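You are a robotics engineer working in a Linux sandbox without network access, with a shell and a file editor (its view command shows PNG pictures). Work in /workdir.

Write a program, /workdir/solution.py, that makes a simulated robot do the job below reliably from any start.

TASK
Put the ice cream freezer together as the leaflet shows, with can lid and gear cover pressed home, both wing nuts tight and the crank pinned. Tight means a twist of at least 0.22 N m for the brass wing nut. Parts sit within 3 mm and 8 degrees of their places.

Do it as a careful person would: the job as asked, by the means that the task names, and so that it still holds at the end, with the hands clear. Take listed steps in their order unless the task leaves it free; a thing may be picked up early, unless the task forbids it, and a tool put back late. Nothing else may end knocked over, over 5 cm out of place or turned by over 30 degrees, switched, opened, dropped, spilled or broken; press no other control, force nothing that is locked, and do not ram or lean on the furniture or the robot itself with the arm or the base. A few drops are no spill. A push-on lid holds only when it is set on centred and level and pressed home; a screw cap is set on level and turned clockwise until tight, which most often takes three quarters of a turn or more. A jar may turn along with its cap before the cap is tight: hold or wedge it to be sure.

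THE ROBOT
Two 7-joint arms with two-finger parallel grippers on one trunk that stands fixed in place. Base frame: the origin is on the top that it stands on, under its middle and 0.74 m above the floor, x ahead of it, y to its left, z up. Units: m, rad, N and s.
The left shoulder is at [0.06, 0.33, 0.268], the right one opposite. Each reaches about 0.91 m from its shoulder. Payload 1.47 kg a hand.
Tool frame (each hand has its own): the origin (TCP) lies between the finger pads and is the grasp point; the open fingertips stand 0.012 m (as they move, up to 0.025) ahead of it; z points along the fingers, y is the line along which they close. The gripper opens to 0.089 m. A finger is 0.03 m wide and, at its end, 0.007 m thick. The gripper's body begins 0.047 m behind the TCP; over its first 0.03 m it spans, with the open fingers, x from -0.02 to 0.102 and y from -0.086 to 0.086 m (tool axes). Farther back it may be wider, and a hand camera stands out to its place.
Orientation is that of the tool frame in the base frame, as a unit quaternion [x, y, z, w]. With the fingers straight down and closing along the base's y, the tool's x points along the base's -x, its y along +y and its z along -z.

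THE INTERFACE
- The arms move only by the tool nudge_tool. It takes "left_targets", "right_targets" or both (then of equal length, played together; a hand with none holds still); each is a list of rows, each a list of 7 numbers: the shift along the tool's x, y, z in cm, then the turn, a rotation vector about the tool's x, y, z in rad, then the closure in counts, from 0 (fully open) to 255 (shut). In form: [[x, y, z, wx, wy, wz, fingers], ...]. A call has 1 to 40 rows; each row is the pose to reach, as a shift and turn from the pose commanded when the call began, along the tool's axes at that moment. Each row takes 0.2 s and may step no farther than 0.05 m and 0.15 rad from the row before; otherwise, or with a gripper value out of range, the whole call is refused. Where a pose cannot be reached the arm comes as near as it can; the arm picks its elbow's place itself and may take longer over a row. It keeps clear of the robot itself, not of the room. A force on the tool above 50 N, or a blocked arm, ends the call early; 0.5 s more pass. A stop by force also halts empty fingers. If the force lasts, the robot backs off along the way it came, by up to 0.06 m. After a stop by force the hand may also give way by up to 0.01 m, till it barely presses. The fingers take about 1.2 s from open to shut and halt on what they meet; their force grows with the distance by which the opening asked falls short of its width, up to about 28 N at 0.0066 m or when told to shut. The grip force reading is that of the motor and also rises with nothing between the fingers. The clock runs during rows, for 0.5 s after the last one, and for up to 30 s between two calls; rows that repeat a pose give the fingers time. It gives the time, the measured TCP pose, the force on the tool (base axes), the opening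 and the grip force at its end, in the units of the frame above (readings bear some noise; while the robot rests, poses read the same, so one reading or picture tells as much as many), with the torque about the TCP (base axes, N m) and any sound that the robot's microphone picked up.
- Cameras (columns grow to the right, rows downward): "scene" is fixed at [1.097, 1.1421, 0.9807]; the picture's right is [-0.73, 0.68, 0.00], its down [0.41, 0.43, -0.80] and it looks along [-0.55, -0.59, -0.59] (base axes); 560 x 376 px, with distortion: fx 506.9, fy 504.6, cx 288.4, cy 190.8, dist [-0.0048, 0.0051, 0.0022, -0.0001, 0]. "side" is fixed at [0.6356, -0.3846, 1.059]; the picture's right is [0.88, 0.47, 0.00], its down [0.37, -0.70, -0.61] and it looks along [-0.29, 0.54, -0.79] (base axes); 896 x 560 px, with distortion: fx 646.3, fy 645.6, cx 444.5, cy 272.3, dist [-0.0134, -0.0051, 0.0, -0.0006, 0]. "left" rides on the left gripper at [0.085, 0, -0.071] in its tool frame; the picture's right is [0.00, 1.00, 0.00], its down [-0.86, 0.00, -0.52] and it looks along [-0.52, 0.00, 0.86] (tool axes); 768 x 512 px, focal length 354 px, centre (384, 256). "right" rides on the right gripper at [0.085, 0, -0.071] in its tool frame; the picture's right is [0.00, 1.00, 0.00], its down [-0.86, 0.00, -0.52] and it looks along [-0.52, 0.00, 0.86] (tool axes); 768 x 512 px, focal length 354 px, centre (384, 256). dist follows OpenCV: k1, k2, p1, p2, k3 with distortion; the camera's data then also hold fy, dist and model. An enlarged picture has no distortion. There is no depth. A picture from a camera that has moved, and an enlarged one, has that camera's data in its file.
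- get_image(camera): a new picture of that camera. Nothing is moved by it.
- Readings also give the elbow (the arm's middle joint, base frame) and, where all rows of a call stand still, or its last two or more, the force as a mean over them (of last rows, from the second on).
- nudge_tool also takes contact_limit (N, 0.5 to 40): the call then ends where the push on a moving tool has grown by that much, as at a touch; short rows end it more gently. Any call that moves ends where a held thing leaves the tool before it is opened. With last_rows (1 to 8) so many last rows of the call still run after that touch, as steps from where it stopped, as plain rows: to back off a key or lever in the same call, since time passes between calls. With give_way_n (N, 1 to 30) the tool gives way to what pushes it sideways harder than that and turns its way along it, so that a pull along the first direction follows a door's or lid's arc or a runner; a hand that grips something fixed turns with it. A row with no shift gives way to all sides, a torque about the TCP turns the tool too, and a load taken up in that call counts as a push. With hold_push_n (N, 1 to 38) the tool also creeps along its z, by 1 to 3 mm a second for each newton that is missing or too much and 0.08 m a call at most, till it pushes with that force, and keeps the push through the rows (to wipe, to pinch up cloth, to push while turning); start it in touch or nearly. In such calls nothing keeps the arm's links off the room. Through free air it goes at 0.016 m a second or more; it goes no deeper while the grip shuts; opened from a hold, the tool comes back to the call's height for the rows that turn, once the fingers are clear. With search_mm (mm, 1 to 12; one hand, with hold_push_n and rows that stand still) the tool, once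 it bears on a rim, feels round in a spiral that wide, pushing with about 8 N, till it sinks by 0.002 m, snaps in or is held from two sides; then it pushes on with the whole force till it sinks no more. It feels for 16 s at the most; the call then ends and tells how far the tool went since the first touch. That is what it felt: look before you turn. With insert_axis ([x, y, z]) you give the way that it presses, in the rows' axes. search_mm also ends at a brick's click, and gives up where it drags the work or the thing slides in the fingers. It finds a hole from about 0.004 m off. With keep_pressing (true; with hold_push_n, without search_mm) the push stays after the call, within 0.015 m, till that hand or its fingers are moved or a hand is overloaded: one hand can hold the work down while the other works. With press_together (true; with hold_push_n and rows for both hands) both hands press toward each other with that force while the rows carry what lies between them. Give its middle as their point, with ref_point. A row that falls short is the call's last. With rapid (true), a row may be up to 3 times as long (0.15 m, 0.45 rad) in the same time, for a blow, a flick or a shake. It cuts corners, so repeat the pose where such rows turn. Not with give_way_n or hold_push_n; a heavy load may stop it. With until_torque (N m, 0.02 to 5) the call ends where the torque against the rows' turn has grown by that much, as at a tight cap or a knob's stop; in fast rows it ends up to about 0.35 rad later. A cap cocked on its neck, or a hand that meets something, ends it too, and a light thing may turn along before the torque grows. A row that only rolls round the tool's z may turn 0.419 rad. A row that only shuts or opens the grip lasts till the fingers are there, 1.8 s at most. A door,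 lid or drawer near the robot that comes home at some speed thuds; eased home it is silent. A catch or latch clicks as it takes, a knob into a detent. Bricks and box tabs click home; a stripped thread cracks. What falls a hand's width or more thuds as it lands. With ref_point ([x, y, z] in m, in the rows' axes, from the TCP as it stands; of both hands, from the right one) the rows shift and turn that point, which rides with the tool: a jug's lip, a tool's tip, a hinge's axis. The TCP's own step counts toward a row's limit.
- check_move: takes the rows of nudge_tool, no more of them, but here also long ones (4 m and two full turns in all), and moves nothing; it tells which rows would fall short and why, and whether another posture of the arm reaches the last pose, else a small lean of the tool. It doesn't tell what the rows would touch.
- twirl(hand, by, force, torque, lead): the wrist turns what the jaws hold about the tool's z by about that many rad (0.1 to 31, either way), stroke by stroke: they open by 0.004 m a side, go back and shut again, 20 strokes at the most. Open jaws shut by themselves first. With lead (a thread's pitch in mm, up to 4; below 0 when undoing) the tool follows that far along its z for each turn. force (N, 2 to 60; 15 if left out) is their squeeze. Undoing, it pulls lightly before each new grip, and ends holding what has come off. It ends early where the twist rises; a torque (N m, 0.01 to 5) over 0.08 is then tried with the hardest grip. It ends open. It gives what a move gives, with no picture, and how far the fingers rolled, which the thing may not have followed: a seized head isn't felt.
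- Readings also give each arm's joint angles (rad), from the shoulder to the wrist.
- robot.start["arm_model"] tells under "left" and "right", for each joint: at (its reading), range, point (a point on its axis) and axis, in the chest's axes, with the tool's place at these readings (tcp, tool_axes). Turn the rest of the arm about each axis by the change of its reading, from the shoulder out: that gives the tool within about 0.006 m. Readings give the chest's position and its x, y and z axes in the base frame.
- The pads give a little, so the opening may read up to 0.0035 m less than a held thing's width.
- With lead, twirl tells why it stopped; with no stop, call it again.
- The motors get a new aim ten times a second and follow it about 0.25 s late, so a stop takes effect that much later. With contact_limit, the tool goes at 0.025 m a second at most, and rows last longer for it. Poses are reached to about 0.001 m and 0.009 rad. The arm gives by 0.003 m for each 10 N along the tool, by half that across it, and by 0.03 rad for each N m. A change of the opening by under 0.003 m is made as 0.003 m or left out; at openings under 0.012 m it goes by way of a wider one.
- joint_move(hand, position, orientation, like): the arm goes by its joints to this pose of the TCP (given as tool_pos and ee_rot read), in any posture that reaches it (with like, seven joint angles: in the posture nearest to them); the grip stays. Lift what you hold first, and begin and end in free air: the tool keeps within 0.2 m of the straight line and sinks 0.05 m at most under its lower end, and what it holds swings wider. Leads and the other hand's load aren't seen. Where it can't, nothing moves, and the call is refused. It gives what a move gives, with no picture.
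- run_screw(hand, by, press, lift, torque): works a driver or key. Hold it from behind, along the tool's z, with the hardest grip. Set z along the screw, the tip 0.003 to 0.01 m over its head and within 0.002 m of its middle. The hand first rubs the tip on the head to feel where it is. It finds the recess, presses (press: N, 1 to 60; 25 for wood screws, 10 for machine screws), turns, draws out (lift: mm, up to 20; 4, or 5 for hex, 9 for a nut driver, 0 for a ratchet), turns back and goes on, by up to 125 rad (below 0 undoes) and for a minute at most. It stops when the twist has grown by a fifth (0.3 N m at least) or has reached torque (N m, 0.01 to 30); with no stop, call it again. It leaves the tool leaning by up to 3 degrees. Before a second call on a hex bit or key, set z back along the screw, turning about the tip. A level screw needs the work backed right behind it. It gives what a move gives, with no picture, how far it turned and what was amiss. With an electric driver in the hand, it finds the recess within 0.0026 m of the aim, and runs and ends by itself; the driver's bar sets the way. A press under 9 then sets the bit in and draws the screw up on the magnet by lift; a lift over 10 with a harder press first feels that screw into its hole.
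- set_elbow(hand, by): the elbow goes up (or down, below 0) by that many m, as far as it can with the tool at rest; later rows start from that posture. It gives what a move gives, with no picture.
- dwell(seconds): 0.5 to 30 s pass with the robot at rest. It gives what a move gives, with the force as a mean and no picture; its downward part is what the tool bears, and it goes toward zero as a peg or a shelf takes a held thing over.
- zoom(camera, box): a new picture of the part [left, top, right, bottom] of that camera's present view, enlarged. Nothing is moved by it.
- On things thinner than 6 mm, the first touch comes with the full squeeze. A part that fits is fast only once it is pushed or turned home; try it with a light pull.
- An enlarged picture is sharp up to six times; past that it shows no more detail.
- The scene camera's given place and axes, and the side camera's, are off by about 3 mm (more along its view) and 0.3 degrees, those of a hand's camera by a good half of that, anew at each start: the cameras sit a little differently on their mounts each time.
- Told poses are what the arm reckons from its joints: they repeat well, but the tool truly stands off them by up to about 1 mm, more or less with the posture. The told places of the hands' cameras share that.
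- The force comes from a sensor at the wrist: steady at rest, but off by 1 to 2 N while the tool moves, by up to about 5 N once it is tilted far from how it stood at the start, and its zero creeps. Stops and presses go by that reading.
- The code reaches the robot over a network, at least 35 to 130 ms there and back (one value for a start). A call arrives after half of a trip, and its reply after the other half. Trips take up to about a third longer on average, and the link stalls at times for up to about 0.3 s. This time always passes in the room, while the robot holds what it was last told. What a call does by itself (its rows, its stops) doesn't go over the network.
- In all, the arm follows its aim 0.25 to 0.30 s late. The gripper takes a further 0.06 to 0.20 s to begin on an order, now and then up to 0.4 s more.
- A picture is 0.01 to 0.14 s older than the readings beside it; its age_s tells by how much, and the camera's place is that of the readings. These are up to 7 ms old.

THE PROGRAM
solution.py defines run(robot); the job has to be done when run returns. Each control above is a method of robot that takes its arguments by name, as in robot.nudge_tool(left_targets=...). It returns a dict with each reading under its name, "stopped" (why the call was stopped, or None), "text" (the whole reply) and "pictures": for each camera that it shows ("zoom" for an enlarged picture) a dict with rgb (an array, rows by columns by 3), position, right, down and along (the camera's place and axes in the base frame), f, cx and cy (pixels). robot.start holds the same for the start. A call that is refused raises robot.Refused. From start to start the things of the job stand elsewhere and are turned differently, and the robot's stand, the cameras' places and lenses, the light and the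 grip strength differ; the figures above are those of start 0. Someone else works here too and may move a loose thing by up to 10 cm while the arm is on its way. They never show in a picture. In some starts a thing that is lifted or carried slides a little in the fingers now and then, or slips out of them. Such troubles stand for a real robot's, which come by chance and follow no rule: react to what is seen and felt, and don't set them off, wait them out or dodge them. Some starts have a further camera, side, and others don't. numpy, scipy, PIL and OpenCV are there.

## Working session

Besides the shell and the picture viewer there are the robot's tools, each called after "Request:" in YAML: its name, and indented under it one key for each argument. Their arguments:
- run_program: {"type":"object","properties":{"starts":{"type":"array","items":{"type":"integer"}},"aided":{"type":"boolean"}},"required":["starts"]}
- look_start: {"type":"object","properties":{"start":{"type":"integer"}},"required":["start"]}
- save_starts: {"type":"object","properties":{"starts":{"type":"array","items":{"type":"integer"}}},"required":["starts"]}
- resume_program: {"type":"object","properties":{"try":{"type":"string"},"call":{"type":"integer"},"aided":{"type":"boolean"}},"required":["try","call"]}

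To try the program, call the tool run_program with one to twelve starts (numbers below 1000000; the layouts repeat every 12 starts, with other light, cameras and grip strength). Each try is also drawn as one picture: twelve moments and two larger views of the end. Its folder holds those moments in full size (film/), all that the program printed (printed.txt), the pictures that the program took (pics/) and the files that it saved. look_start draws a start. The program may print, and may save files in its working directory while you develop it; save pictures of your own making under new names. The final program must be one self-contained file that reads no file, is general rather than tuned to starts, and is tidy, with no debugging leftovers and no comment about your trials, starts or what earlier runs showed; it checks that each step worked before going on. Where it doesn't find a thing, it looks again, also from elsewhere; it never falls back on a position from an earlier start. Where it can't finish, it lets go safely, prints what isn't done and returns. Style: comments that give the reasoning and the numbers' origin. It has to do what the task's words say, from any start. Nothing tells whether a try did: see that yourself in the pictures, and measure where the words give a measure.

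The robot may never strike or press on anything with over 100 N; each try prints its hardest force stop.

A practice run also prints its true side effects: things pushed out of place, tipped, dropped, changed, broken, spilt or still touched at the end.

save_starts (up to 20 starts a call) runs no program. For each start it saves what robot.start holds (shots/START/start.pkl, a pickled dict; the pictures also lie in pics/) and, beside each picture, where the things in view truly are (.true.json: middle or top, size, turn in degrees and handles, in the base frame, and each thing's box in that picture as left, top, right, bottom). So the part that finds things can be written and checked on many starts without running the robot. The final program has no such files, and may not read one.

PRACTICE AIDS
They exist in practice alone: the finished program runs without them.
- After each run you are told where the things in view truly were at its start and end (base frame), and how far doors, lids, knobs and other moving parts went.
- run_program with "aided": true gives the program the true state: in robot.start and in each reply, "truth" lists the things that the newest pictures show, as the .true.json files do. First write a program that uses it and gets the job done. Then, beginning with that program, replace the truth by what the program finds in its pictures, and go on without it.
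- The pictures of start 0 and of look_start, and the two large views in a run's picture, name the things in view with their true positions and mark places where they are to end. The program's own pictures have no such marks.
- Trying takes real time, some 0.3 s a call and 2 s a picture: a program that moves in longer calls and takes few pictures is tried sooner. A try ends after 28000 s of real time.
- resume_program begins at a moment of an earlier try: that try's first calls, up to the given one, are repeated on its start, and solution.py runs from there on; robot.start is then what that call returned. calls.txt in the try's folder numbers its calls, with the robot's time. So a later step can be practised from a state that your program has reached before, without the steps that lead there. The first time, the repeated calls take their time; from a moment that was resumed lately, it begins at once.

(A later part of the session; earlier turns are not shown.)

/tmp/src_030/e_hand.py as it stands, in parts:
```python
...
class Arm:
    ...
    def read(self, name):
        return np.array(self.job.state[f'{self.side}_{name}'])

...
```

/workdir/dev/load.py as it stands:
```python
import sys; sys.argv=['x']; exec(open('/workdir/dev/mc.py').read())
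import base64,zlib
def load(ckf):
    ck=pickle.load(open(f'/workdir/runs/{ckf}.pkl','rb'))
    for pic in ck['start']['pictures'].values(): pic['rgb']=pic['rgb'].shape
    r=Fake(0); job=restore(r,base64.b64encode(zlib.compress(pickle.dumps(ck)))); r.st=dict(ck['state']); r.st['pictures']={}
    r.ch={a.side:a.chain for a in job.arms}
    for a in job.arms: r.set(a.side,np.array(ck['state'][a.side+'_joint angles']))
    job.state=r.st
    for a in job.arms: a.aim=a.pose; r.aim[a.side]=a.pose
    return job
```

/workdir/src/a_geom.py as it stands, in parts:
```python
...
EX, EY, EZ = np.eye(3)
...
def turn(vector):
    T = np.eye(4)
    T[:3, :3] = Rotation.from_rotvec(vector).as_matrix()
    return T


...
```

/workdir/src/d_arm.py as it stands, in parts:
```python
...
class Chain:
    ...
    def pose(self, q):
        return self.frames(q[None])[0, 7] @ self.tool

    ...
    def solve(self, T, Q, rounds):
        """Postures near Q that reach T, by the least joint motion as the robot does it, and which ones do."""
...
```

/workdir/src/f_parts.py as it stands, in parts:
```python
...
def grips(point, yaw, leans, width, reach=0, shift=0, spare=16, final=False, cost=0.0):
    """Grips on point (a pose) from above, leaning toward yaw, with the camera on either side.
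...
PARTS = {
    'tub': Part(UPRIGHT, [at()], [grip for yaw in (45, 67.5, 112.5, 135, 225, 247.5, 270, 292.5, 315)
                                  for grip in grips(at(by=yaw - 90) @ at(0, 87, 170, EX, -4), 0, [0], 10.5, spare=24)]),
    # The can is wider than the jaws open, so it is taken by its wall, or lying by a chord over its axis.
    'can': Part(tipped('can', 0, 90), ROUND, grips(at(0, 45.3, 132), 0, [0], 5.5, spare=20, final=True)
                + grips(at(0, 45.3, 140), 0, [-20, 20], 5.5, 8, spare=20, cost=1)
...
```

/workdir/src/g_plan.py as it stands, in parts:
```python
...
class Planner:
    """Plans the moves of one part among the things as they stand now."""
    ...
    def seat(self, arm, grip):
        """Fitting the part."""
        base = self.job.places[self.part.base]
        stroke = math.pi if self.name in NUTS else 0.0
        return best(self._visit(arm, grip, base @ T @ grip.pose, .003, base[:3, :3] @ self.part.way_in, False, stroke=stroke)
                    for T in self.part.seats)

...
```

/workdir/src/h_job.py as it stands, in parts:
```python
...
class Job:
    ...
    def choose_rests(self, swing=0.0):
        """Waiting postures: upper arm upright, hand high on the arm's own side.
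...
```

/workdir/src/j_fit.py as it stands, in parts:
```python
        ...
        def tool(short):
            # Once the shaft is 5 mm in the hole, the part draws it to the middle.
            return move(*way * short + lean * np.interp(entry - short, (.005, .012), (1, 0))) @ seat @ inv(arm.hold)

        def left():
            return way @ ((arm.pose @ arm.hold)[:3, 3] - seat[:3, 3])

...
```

```bash
cd /workdir; ls runs/036_start61 | grep ck_; ls runs/036_start61/film; cat > /tmp/t1.py <<'EOF'
exec(open('/workdir/dev/load.py').read())
import glob
for f in sorted(glob.glob('/workdir/runs/036_start61/ck_*_nut1.pkl')):
    job=load('036_start61/'+os.path.basename(f)[:-4]); say(os.path.basename(f),np.round(job.left.joints,2),np.round(job.left.pose[:3,3]*1e3),np.round(job.left.chain.high,2))
job=load('036_start61/'+os.path.basename(sorted(glob.glob('/workdir/runs/036_start61/ck_*_nut1.pkl'))[2])[:-4]); job.choose_rests()
arm=job.left; v=Planner(job,'nut 1').seat(arm,PARTS['nut 1'].grips[0])
Q=[v.posture]
for a in np.linspace(0,math.pi,5): Q.append(arm.chain.solve(v.tool@turn(EZ*a),Q[-1][None],20)[0][0])
say(np.round(Q,2))
EOF
timeout 200 python3 /tmp/t1.py; grep -n "JOINTS" runs/036_start61/log.txt | cut -c1-200 | head; ls dev; sed -n 1,200p dev/trace.py 2>/dev/null | cut -c1-220
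```

```text
ck_0041_can.pkl
ck_0078_dasher.pkl
ck_0121_lid.pkl
ck_0143_lid.pkl
ck_0186_frame.pkl
ck_0216_nut1.pkl
ck_0240_nut1.pkl
ck_0270_nut1.pkl
ck_0376_nut1.pkl
ck_0434_nut2.pkl
ck_0459_nut2.pkl
ck_0583_gear.pkl
ck_0625_cover.pkl
ck_0659_crank.pkl
ck_0684_crank.pkl
ck_0728_pin.pkl
ck_survey.pkl
00_0s.png
01_59s.png
02_101s.png
03_156s.png
04_220s.png
05_317s.png
06_424s.png
07_583s.png
08_806s.png
09_1050s.png
10_1164s.png
11_1317s.png
ck_0216_nut1.pkl [-0.69 -0.95 -0.08  2.59  0.38  1.66  1.28] [253. 379. 303.] [3.05 2.06 3.05 3.16 3.05 3.11 3.05]
ck_0240_nut1.pkl [0.67 0.38 0.   1.94 0.08 1.32 0.12] [370.  64.  89.] [3.05 2.06 3.05 3.16 3.05 3.11 3.05]
ck_0270_nut1.pkl [ 0.27 -0.12 -1.34  1.6   0.03  1.5  -0.02] [284. 754. 398.] [3.05 2.06 3.05 3.16 3.05 3.11 3.05]
ck_0376_nut1.pkl [ 1.76 -1.51 -0.42  2.58 -0.45  2.01 -1.18] [185. 256. 297.] [3.05 2.06 3.05 3.16 3.05 3.11 3.05]
[[ 0.72 -1.25 -0.1   2.74 -0.1   1.65  1.11]
 [ 0.71 -1.29 -0.11  2.84 -0.11  1.59  1.11]
 [ 0.98 -1.34 -0.26  2.83 -0.26  1.64  0.54]
 [ 1.25 -1.43 -0.39  2.81 -0.39  1.73 -0.02]
 [ 1.52 -1.54 -0.49  2.79 -0.51  1.86 -0.58]
 [ 1.79 -1.68 -0.53  2.76 -0.59  2.01 -1.13]]
138:   JOINTS [ 0.295 -0.016  0.169  1.97   0.368  1.063  0.691] asked [ 0.498 -0.016 -0.033  1.971  0.367  1.064  0.693]
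291:   JOINTS [-0.422 -0.154 -0.089  1.602 -0.014  1.499  0.01 ] asked [-0.524 -0.15   0.     1.6    0.     1.5    0.   ]
719:   JOINTS [-0.721  0.038 -0.405  2.293  0.393  1.496 -1.255] asked [-0.882  0.032 -0.242  2.299  0.388  1.49  -1.251]
722:   JOINTS [-0.78  -0.084 -0.476  2.388  0.426  1.616 -1.714] asked [-0.942 -0.079 -0.318  2.388  0.433  1.621 -1.726]
ba.py
common.py
det.py
detview.py
ed.py
f1.py
f2.py
fake.py
feas.py
kin.py
layouts.py
lint.py
load.py
map.py
mc.py
mont.py
off.py
ov.py
photo.py
shapes0.py
sv.py
todo.py
trace.py
viz.py
why.py
x4.py
x5.py
# development only: log of calls and fits, overlays, checkpoints
LOG=open('log.txt','w') if __name__!='offline' else None
class Dev: calls=0; fits=0; job=None; t0=time.time()
def log(*a):
    s=' '.join(f'{x:.4g}' if isinstance(x,float) else str(x) for x in a)
    if LOG: LOG.write(s+'\n'); LOG.flush()
    else: print(s)
def overlay(shape,T,view,guess=None):
    im=np.ascontiguousarray(view.rgb[...,::-1]).copy()
    for P,c in((guess,(255,0,255)),(T,(0,255,0))):
        if P is None: continue
        for u,v in view.project(apply(P,outline(shape,P,view,250)[0])): cv2.circle(im,(int(round(u*16)),int(round(v*16))),14,c,-1,cv2.LINE_AA,4)
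    return im
_fit=fit
def fit(shape,guess,views,spread,**k):
    T,q=_fit(shape,guess,views,spread,**k)
    name=next((n for n,s in SHAPES.items() if s is shape),'fingers').split()[0]
    piv=k.get('pivot'); piv=shape.middle if piv is None else piv; ax=k.get('axes',np.eye(3))
    f=sys._getframe(1)
    while f.f_code.co_name in('measure','refine','<genexpr>'): f=f.f_back
    who=f.f_code.co_name
    if sys._getframe(1).f_code.co_name=='candidates': return T,q
    Dev.fits+=1
    log(f'  fit#{Dev.fits} {who} {name} n={len(views)} q={q.round(2)} d=',((apply(T,piv)-apply(guess,piv))@ax*1e3).round(2),'r=',(rotvec(T@inv(guess))@ax/DEG).round(2))
    if LOG and views:
        ims=[overlay(shape,T,v) for v in views]; h=max(i.shape[0] for i in ims); ims=[cv2.resize(i,(768,512)) for i in ims]+[np.zeros((512,768,3),np.uint8)]*(len(ims)%2 if len(ims)>1 else 0)
        cv2.imwrite(f'f{Dev.fits:03d}_{name}.jpg',ims[0] if len(ims)==1 else np.vstack([np.hstack(ims[i:i+2]) for i in range(0,len(ims),2)]))
        pickle.dump(dict(name=name,who=who,guess=guess,T=T,q=q,spread=spread,k=k,views=[pack(v) for v in views]),open(f'f{Dev.fits:03d}.pkl','wb'))
    return T,q
import sys
_call=Job.call
def call(self,name,**a):
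    Dev.job=self
    try: r=_call(self,name,**a)
    except Trouble as e: log('REFUSED',name,e,a if name!='nudge_tool' else ''); raise
    Dev.calls+=1
    if name not in('zoom','get_image','check_move','dwell'):
        side=a.get('hand') or('left' if 'left_targets' in a else 'right'); f=sys._getframe(1)
        while f.f_code.co_name in('play','glide','swing','_carry','<genexpr>'): f=f.f_back
        extra=[l for l in r['text'].split('\n') if l and not l.startswith(('time_s','left_','right_','chest','hardest','stops so','truth','left joints','right joints'))]
        opts={k:v for k,v in a.items() if k not in('left_targets','right_targets','position','orientation','like','hand')}
        log(f'{Dev.calls} t={r["time_s"]:.1f} {f.f_code.co_name} {side[0]}',(np.array(r[side+'_tool_pos'])*1e3).round(1),'F',np.array(r[side+'_wrist_force']).round(1),'M',np.array(r[side+'_ft_torque']).round(3),f'w={r[si
        if name=='joint_move' and np.abs(np.array(r[side+'_joint angles'])-a['like']).max()>.1: log('   JOINTS',np.array(r[side+'_joint angles']),'asked',np.array(a['like']))
    return r
Job.call=call
def checkpoint(job,tag):
    if not LOG: return
    st={k:v for k,v in job.robot.start.items()}
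    pickle.dump(dict(calls=Dev.calls,start=st,state={k:v for k,v in job.state.items() if k!='pictures'},job={k:(v if k!='failures' else [(a.side,T) for a,T in v]) for k,v in job.__dict__.items() if k not in('robot','stat
        arms=[{k:(v if k!='grip' or v is None else v.__dict__) for k,v in a.__dict__.items() if k not in('job','other','chain')} for a in job.arms]),open(f'ck_{tag.replace(" ","")}.pkl','wb'))
class Proxy:
    def __init__(s,robot,start): s._r=robot; s.start=start
    def __getattr__(s,n): return getattr(s._r,n)
def restore(robot,blob):
    import base64,zlib
    ck=pickle.loads(zlib.decompress(base64.b64decode(blob)))
    for p in ck['start']['pictures'].values(): p['rgb']=np.zeros(p['rgb'],np.uint8)
    job=Job(Proxy(robot,ck['start'])); job.__dict__.update(ck['job']); job.state=robot.start; Dev.calls=ck['calls']
    job.failures=[(getattr(job,a),T) for a,T in job.failures]
    for a,d in zip(job.arms,ck['arms']):
        a.__dict__.update(d)
        if d.get('grip'): a.grip=Grip(**d['grip'])
    return job
_candidates=Job.candidates
def candidates(self,name,views,*a,**k):
    t=time.process_time(); r=_candidates(self,name,views,*a,**k)
    log('  detect',name,len(views),k or '',a[2:] or '',[(apply(T,SHAPES[name].middle)*1e3).round(0) for T in r[:2]],'%.1fs'%(time.process_time()-t))
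    if LOG and (a or k): pickle.dump(dict(name=name,views=[pack(v) for v in views],box=a,k=k,places=dict(self.places)),open(f'det{Dev.calls}_{name[:5].strip()}.pkl','wb'))
    return r
Job.candidates=candidates
def _detect(job,name,views):
    for T in _candidates(job,name,views): job.note(name,T); return True
def peek(arm,tag,*a):
    cv2.imwrite(f'p_{tag}.jpg',arm.picture(*a).rgb[...,::-1])

_insert=Job.insert
def insert(self,arm,seat,way,lean):
    r=_insert(self,arm,seat,way,lean); log('SHORT',arm.held,r*1e3,'lean',(lean*1e3).round(1)); return r
Job.insert=insert
_install=Job.install
def install(self,name):
    log('#### INSTALL',name); _install(self,name); b=PARTS[name].base
    T=inv(self.places[b])@self.places[name]; log('RESULT',name,'in',b,(T[:3,3]*1e3).round(1),(rotvec(T)/DEG).round(1),'t=%.0f wall %.0f cpu %.0f mem %d'%(self.state['time_s'],time.time()-Dev.t0,time.process_time(),__impo
Job.install=install
_plan=Planner.plan
def plan(self):
    t=time.process_time(); r=_plan(self)
    if r is None: log('PLAN',self.name,'NONE','%.1fs'%(time.process_time()-t)); return r
    c,take,stop=r; log('PLAN',self.name,'cost %.1f'%c,take.arm.side,'grip',self.part.grips.index(take.grip),'stop',stop is not None and (stop[:3,3]*1e3).round(),'%.1fs'%(time.process_time()-t)); return r
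Planner.plan=plan
_survey=Job.survey
def survey(self):
    _survey(self); log('SURVEY lost',list(self.lost),'t=%.0f'%self.state['time_s']); checkpoint(self,'survey')
Job.survey=survey
_advance=Job.advance
def advance(self,name):
    if not any(a.held for a in self.arms): checkpoint(self,f'{Dev.calls:04d}_{name}')
    return _advance(self,name)
Job.advance=advance
_tub_move=Job.tub_move
def tub_move(self):
    t=time.process_time(); T=_tub_move(self); old=self.places['tub']; log('TUBMOVE',((T[:3,3]-old[:3,3])*1e3).round(),'%.0f deg'%(rotvec(T@inv(old))[2]/DEG),'%.1fs'%(time.process_time()-t)); return T
Job.tub_move=tub_move
def print(*a,**k):
    import builtins; builtins.print(*a,**k)
    if LOG: log('PRINT',*a)
_search_all=Job.take_stock
def take_stock(self):
    _search_all(self); log('WALL',self.wall[0][0].round(2),round(self.wall[0][1],3),'leaflet' in self.places and (apply(self.places['leaflet'],SHAPES['leaflet'].middle)*1e3).round())
Job.take_stock=take_stock
```

```bash
cd /workdir; grep -h -A2 "left the tool" runs/03[1-6]*/log.txt | grep -v "^--\|fit#" | sed -E 's/F \[.*\] w=/w=/; s/; the commanded pose.*//' | cut -c1-150 | head -70; grep -B3 -A12 "stopped on its way" runs/036_start69/log.txt | sed -E 's/F \[.*\] w=/w=/' | cut -c1-150
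```

```text
724 t=1253.5 lift l [182.3 609.5  95.4] w=0.0  stopped in row 5 (left hand): the held thing left the tool
PRINT the pin is not where it was; trying again
725 t=1256.1 recover l [164.  640.1 130.8] w=0.0 {'contact_limit': 15} 
753 t=1301.3 travel l [182.4 638.8 124.7] w=0.0  stopped in row 7 (left hand): the held thing left the tool
PRINT the pin is not where it was; trying again
754 t=1303.9 recover l [174.3 678.8 153.9] w=0.0 {'contact_limit': 15} 
740 t=1317.1 travel l [213.8 469.7 229.7] w=0.0  heard: thud, thud | stopped in row 19 (left hand): the held thing left the tool
PRINT the crank is not where it was; trying again
741 t=1319.7 recover l [195.6 510.3 252.5] w=0.0 {'contact_limit': 15} 
829 t=1493.8 travel l [149.8 558.8 140.8] w=0.0  stopped in row 20 (left hand): the held thing left the tool
PRINT the crank is not where it was; trying again
830 t=1496.5 recover l [126.9 585.1 176.8] w=0.0 {'contact_limit': 15} 
801 t=1475.6 lift l [293.7 526.2  71.4] w=0.0  stopped in row 5 (left hand): the held thing left the tool
PRINT the crank is not where it was; trying again
802 t=1478.2 recover l [294.3 544.6 117.9] w=0.0 {'contact_limit': 15} 
862 t=1569.8 travel l [332.2 455.7 148. ] w=0.0  stopped in row 12 (left hand): the held thing left the tool
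PRINT the crank is not where it was; trying again
863 t=1572.5 recover l [338.2 488.6 186.1] w=0.0 {'contact_limit': 15} 
908 t=1641.1 travel l [335.6 499.3  85.6] w=0.0  stopped in row 5 (left hand): the held thing left the tool
PRINT the crank is not where it was; trying again
909 t=1643.7 recover l [350.6 513.4 131.2] w=0.0 {'contact_limit': 15} 
968 t=1717.6 sight l [305.2 386.9 243.4] w=0.0  heard: thud | stopped in row 5 (left hand): the held thing left the tool
PRINT the crank is not where it was; trying again
969 t=1720.2 recover l [299.8 422.1 278.6] w=0.0 {'contact_limit': 15} 
200 t=426.4 travel r [183.  101.3 314.1] w=0.0  stopped in row 2 (right hand): the held thing left the tool
PRINT the dasher is not where it was; trying again
201 t=429.0 recover r [154.   72.8 342.9] w=0.0 {'contact_limit': 15} 
314 t=514.4 stroke l [171.8 219.4 243.6] w=16.7 {'hold_push_n': 3, 'until_torque': 0.1} stopped in row 3 (left hand): the held thing left the tool
315 t=515.6 stroke l [171.9 219.4 243.6] w=16.7  
316 t=516.9 stroke l [171.8 219.4 243.5] w=16.7  
328 t=534.7 jaws l [171.7 219.4 243.2] w=20.0  stopped in row 1 (left hand): the held thing left the tool
329 t=535.6 jaws l [171.7 219.4 243.4] w=16.7  
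330 t=538.4 stroke l [171.7 219.4 242.2] w=16.7 {'hold_push_n': 3, 'until_torque': 0.1} 
335 t=546.4 jaws l [172.1 219.5 243.3] w=16.7  stopped in row 1 (left hand): the held thing left the tool
336 t=547.3 jaws l [172.1 219.4 243.3] w=16.7  
337 t=550.1 stroke l [171.3 219.8 242.3] w=16.7 {'hold_push_n': 3, 'until_torque': 0.1} 
343 t=559.9 stroke l [171.5 219.8 240.1] w=16.7 {'hold_push_n': 3, 'until_torque': 0.1} stopped in row 5 (left hand): the held thing left the tool
344 t=561.1 stroke l [171.5 219.8 240.1] w=16.7  
345 t=562.4 stroke l [171.5 219.8 240.1] w=16.7  
751 t=1256.4 travel l [270.4 513.3 221.8] w=0.0  heard: thud | stopped in row 10 (left hand): the held thing left the tool
PRINT the pin is not where it was; trying again
752 t=1257.8 travel l [275.5 553.1 276.3] w=0.0  
158 t=308.1 lift l [273.7  -0.6  83.2] w=0.0  stopped in row 5 (left hand): the held thing left the tool
PRINT the dasher is not where it was; trying again
159 t=310.1 travel l [325.9  18.1 362.1] w=0.0  
282 t=525.7 lift l [214.4 505.9  77.9] w=0.0  stopped in row 4 (left hand): the held thing left the tool
PRINT the frame is not where it was; trying again
283 t=528.3 recover l [214.5 506.3 127.7] w=0.0 {'contact_limit': 15} 
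388 t=702.5 travel r [327.8  68.1 111.2] w=21.9  stopped in row 8 (right hand): the held thing left the tool
PRINT the nut 1 is not where it was; trying again
389 t=704.2 travel r [359.8  71.2 271.2] w=0.0  
435 t=799.4 jaws r [324.3  24.3  32.7] w=15.7  stopped in row 1 (right hand): the held thing left the tool
436 t=800.2 jaws r [324.4  24.2  32.7] w=15.7  
437 t=801.6 jaws r [324.2  24.1  32.6] w=59.1  
615 t=1114.4 jaws l [189.1 255.  240.8] w=24.3  stopped in row 1 (left hand): the held thing left the tool
616 t=1115.2 jaws l [189.  255.  240.9] w=16.7  
617 t=1118.0 stroke l [188.8 255.  240.3] w=16.7 {'hold_push_n': 3, 'until_torque': 0.1} 
176 t=309.2 lift l [264.8 455.7  77.8] w=0.0  stopped in row 5 (left hand): the held thing left the tool
PRINT the frame is not where it was; trying again
177 t=311.9 travel l [267.7 296.6 354.4] w=0.0  
422 t=712.4 jaws l [440.1 363.8  25.4] w=0.0  stopped in row 1 (left hand): the held thing left the tool
423 t=713.2 jaws l [440.1 363.7  25.6] w=0.0  
424 t=715.0 jaws l [440.3 363.7  25.8] w=59.7  
175 t=322.7 lift l [ 180.3 -100.3   77.6] w=0.0  stopped in row 5 (left hand): the held thing left the tool
PRINT the lid is not where it was; trying again
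176 t=326.6 travel l [ 218.  -101.2  266.3] w=0.0  
260 t=437.2 lift r [259.3 -20.5  67.8] w=0.0  stopped in row 5 (right hand): the held thing left the tool
PRINT the nut 1 is not where it was; trying again
261 t=439.8 recover r [259.5 -20.4 117.4] w=0.0 {'contact_limit': 15} 
801 t=1371.0 travel l [451.2 354.5 174.6] w=0.0  stopped in row 5 (left hand): the held thing left the tool
PRINT the can is not where it was; trying again
39 t=85.8 travel r [276.3 210.  196.2] w=0.0  stopped (right hand): the held thing left the tool; the commanded pose is now the measured one
   JOINTS [ 1.145  0.401  0.052  1.606 -0.017  1.136  0.155] asked [ 1.154 -0.092  0.033  2.035  0.305  0.711 -0.565]
PRINT the right arm was stopped on its way: stopped (right hand): the held thing left the tool; the commanded pose is now the measured one; trying aga
40 t=87.6 travel r [238.6 197.9 334.1] w=0.0  
   JOINTS [ 1.03  -0.094  0.154  2.035  0.321  0.714 -0.578] asked [ 1.154 -0.092  0.033  2.035  0.305  0.711 -0.565]
41 t=89.7 jaws r [239.3 197.9 335. ] w=88.8  
43 t=92.1 travel r [171.8 236.1 349.7] w=88.8  
  detect can 2  (0,) [array([247., 227.,  77.])] 0.3s
45 t=94.3 travel r [210.7 207.8 252.2] w=88.8  
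48 t=97.4 travel r [219.9 254.9 252.7] w=88.8  
  detect can 2   [array([247., 227.,  77.])] 0.3s
  fit#5 examine can n=2 q=[0.89 0.9 ] d= [-0.27 -0.1  -0.41] r= [-0.05 -0.05  0.  ]
  fit#6 examine can n=2 q=[0.89 0.89] d= [ 0.03  0.04 -0.35] r= [-0.01  0.03  0.  ]
PLAN can cost 1.4 right grip 0 stop False 2.9s
51 t=103.9 jaws r [219.6 255.2 252.6] w=25.2  
```

```bash
cd /workdir; cat src/a_geom.py | sed -n 1,80p; cat dev/ed.py
```

```text
import copy
import functools
import math
from collections import namedtuple
from dataclasses import dataclass, replace
from operator import itemgetter

import cv2
import numpy as np
from scipy.spatial import Delaunay, cKDTree
from scipy.spatial.transform import Rotation

MM = 1e-3
DEG = math.pi / 180
EX, EY, EZ = np.eye(3)
FIRST = itemgetter(0)


class Trouble(Exception):
    """A step did not come out as it should."""


class Impasse(Trouble):
    """A trouble that another try is unlikely to mend."""


class Lost(Trouble):
    """A thing is not where it was thought to be."""

    def __init__(self, name):
        super().__init__(f'the {name} is not where it was')
        self.name = name


# ---------------------------------------------------------------------------
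# Poses: 4 x 4 matrices, in m and rad
# ---------------------------------------------------------------------------

def move(x=0.0, y=0.0, z=0.0):
    T = np.eye(4)
    T[:3, 3] = x, y, z
    return T


def turn(vector):
    T = np.eye(4)
    T[:3, :3] = Rotation.from_rotvec(vector).as_matrix()
    return T


def inv(T):
    out = np.eye(4)
    out[:3, :3] = T[:3, :3].T
    out[:3, 3] = -T[:3, :3].T @ T[:3, 3]
    return out


def apply(T, points):
    return np.asarray(points) @ T[:3, :3].T + T[:3, 3]


def rotvec(T):
    return Rotation.from_matrix(T[:3, :3]).as_rotvec()


def norm(v):
    return np.linalg.norm(v, axis=-1)


def unit(v):
    return v / (norm(v)[..., None] + 1e-12)


def heading(v):
    return math.atan2(v[1], v[0])


def between(A, B, share):
    """The pose that share of the straight way from A to B."""
    T = A @ turn(rotvec(inv(A) @ B) * share)
def sub(f,a,b,n=1):
    f='/workdir/src/'+f.replace('.py','')+'.py' if '/' not in f else f
    s=open(f).read(); assert s.count(a)>=1,(f,a); open(f,'w').write(s.replace(a,b) if n==0 else s.replace(a,b,n))
def span(f,a,b,new):
    f='/workdir/src/'+f.replace('.py','')+'.py' if '/' not in f else f
    s=open(f).read(); i=s.index(a); j=s.index(b,i) if b else len(s); open(f,'w').write(s[:i]+new+s[j:])
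```

```bash
cd /workdir; cat res.sh; cat go.sh; cat build.py; cat dev/feas.py | cut -c1-200 | head -50
```

```text
#!/bin/bash
# res.sh ck 'list of names' [extra dev file]
cd /workdir; echo "TODO=$2" > dev/todo.py; ./go.sh dev/todo.py ${3:-dev/x4.py} $1
#!/bin/bash
# go.sh dev/x.py [ck]
cd /workdir; python3 build.py dev/layouts.py dev/common.py dev/trace.py "$@" && python3 -m py_compile solution.py
import sys,glob,pickle,base64,zlib
# build.py -> the final program;  build.py dev/x.py ... [ck.pkl] -> with development code (and a checkpoint) appended
parts=sorted(glob.glob('/workdir/src/*.py'))
s=''.join(open(p).read() for p in parts)
for p in sys.argv[1:]:
    if p.endswith('.pkl'):
        ck=pickle.load(open(p,'rb'))
        for pic in ck['start']['pictures'].values(): pic['rgb']=pic['rgb'] if isinstance(pic['rgb'],tuple) else pic['rgb'].shape
        s+='\nBLOB=%r\n'%base64.b64encode(zlib.compress(pickle.dumps(ck))).decode(); print('resume at call',ck['calls'])
    else: s+='\n\n'+open(p).read()
open('/workdir/solution.py','w').write(s)
import sys,os
os.chdir('/tmp'); __name__='offline'
exec(open('/workdir/solution.py').read()); exec(open('/workdir/dev/fake.py').read())
def rest(job):
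    for a in job.arms: job.robot.set(a.side,a.rest)
    job.state=job.robot.st
def setup(n):
    job=Job(Fake(n)); job.places={k:ortho(T) for k,T in LAYOUTS[n%12].items()}; job.take_stock()
    T=job.places['crank']; job.places['crank']=T@turn(EY*-2.5*DEG)@at(by=3) if T[2,0]<0 else T
    old=job.places['tub']; job.places['tub']=_tub_move(job); job.shifted=(norm(job.places['tub'][:3,3]-old[:3,3])*1e3,rotvec(job.places['tub']@inv(old))[2]/DEG)
    job.choose_rests(); job.take_stock(); rest(job)
    return job
def seat_it(job,name): job.places[name]=job.places[PARTS[name].base]@PARTS[name].seats[0]; job.assembly.append(name)
def feasible(job,name):
    t=time.time()
    for swing in (0,-70,90):
        job.choose_rests(swing*DEG); rest(job); P=Planner(job,name); r=_plan(P)
        if r: break
    sb=best([(P._once(P.seat,a,g)) for a in job.arms for g in P.part.grips if g.final])
    if sb is None: return f'| {name} NO SEAT '
    if r is None: return f'| {name} NO TAKE '
    c,take,stop=r
    return f'| {name} {take.arm.side[0]}{P.part.grips.index(take.grip)} d{P.depth} {c:.0f} ({take.cost:.0f}/{sb.arm.side[0]}{sb.cost:.0f}) '+(f'sw{swing} ' if swing else '')+('%.0fs '%(time.time()-t) 
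if sys.argv[0].endswith('feas.py'):
  for n in map(int,sys.argv[1:]):
    job=setup(n); out='%d: tub %.0f %.0f '%(n,*job.shifted)
    for name in ORDER:
        out+=feasible(job,name); seat_it(job,name)
    print(out,flush=True)
```

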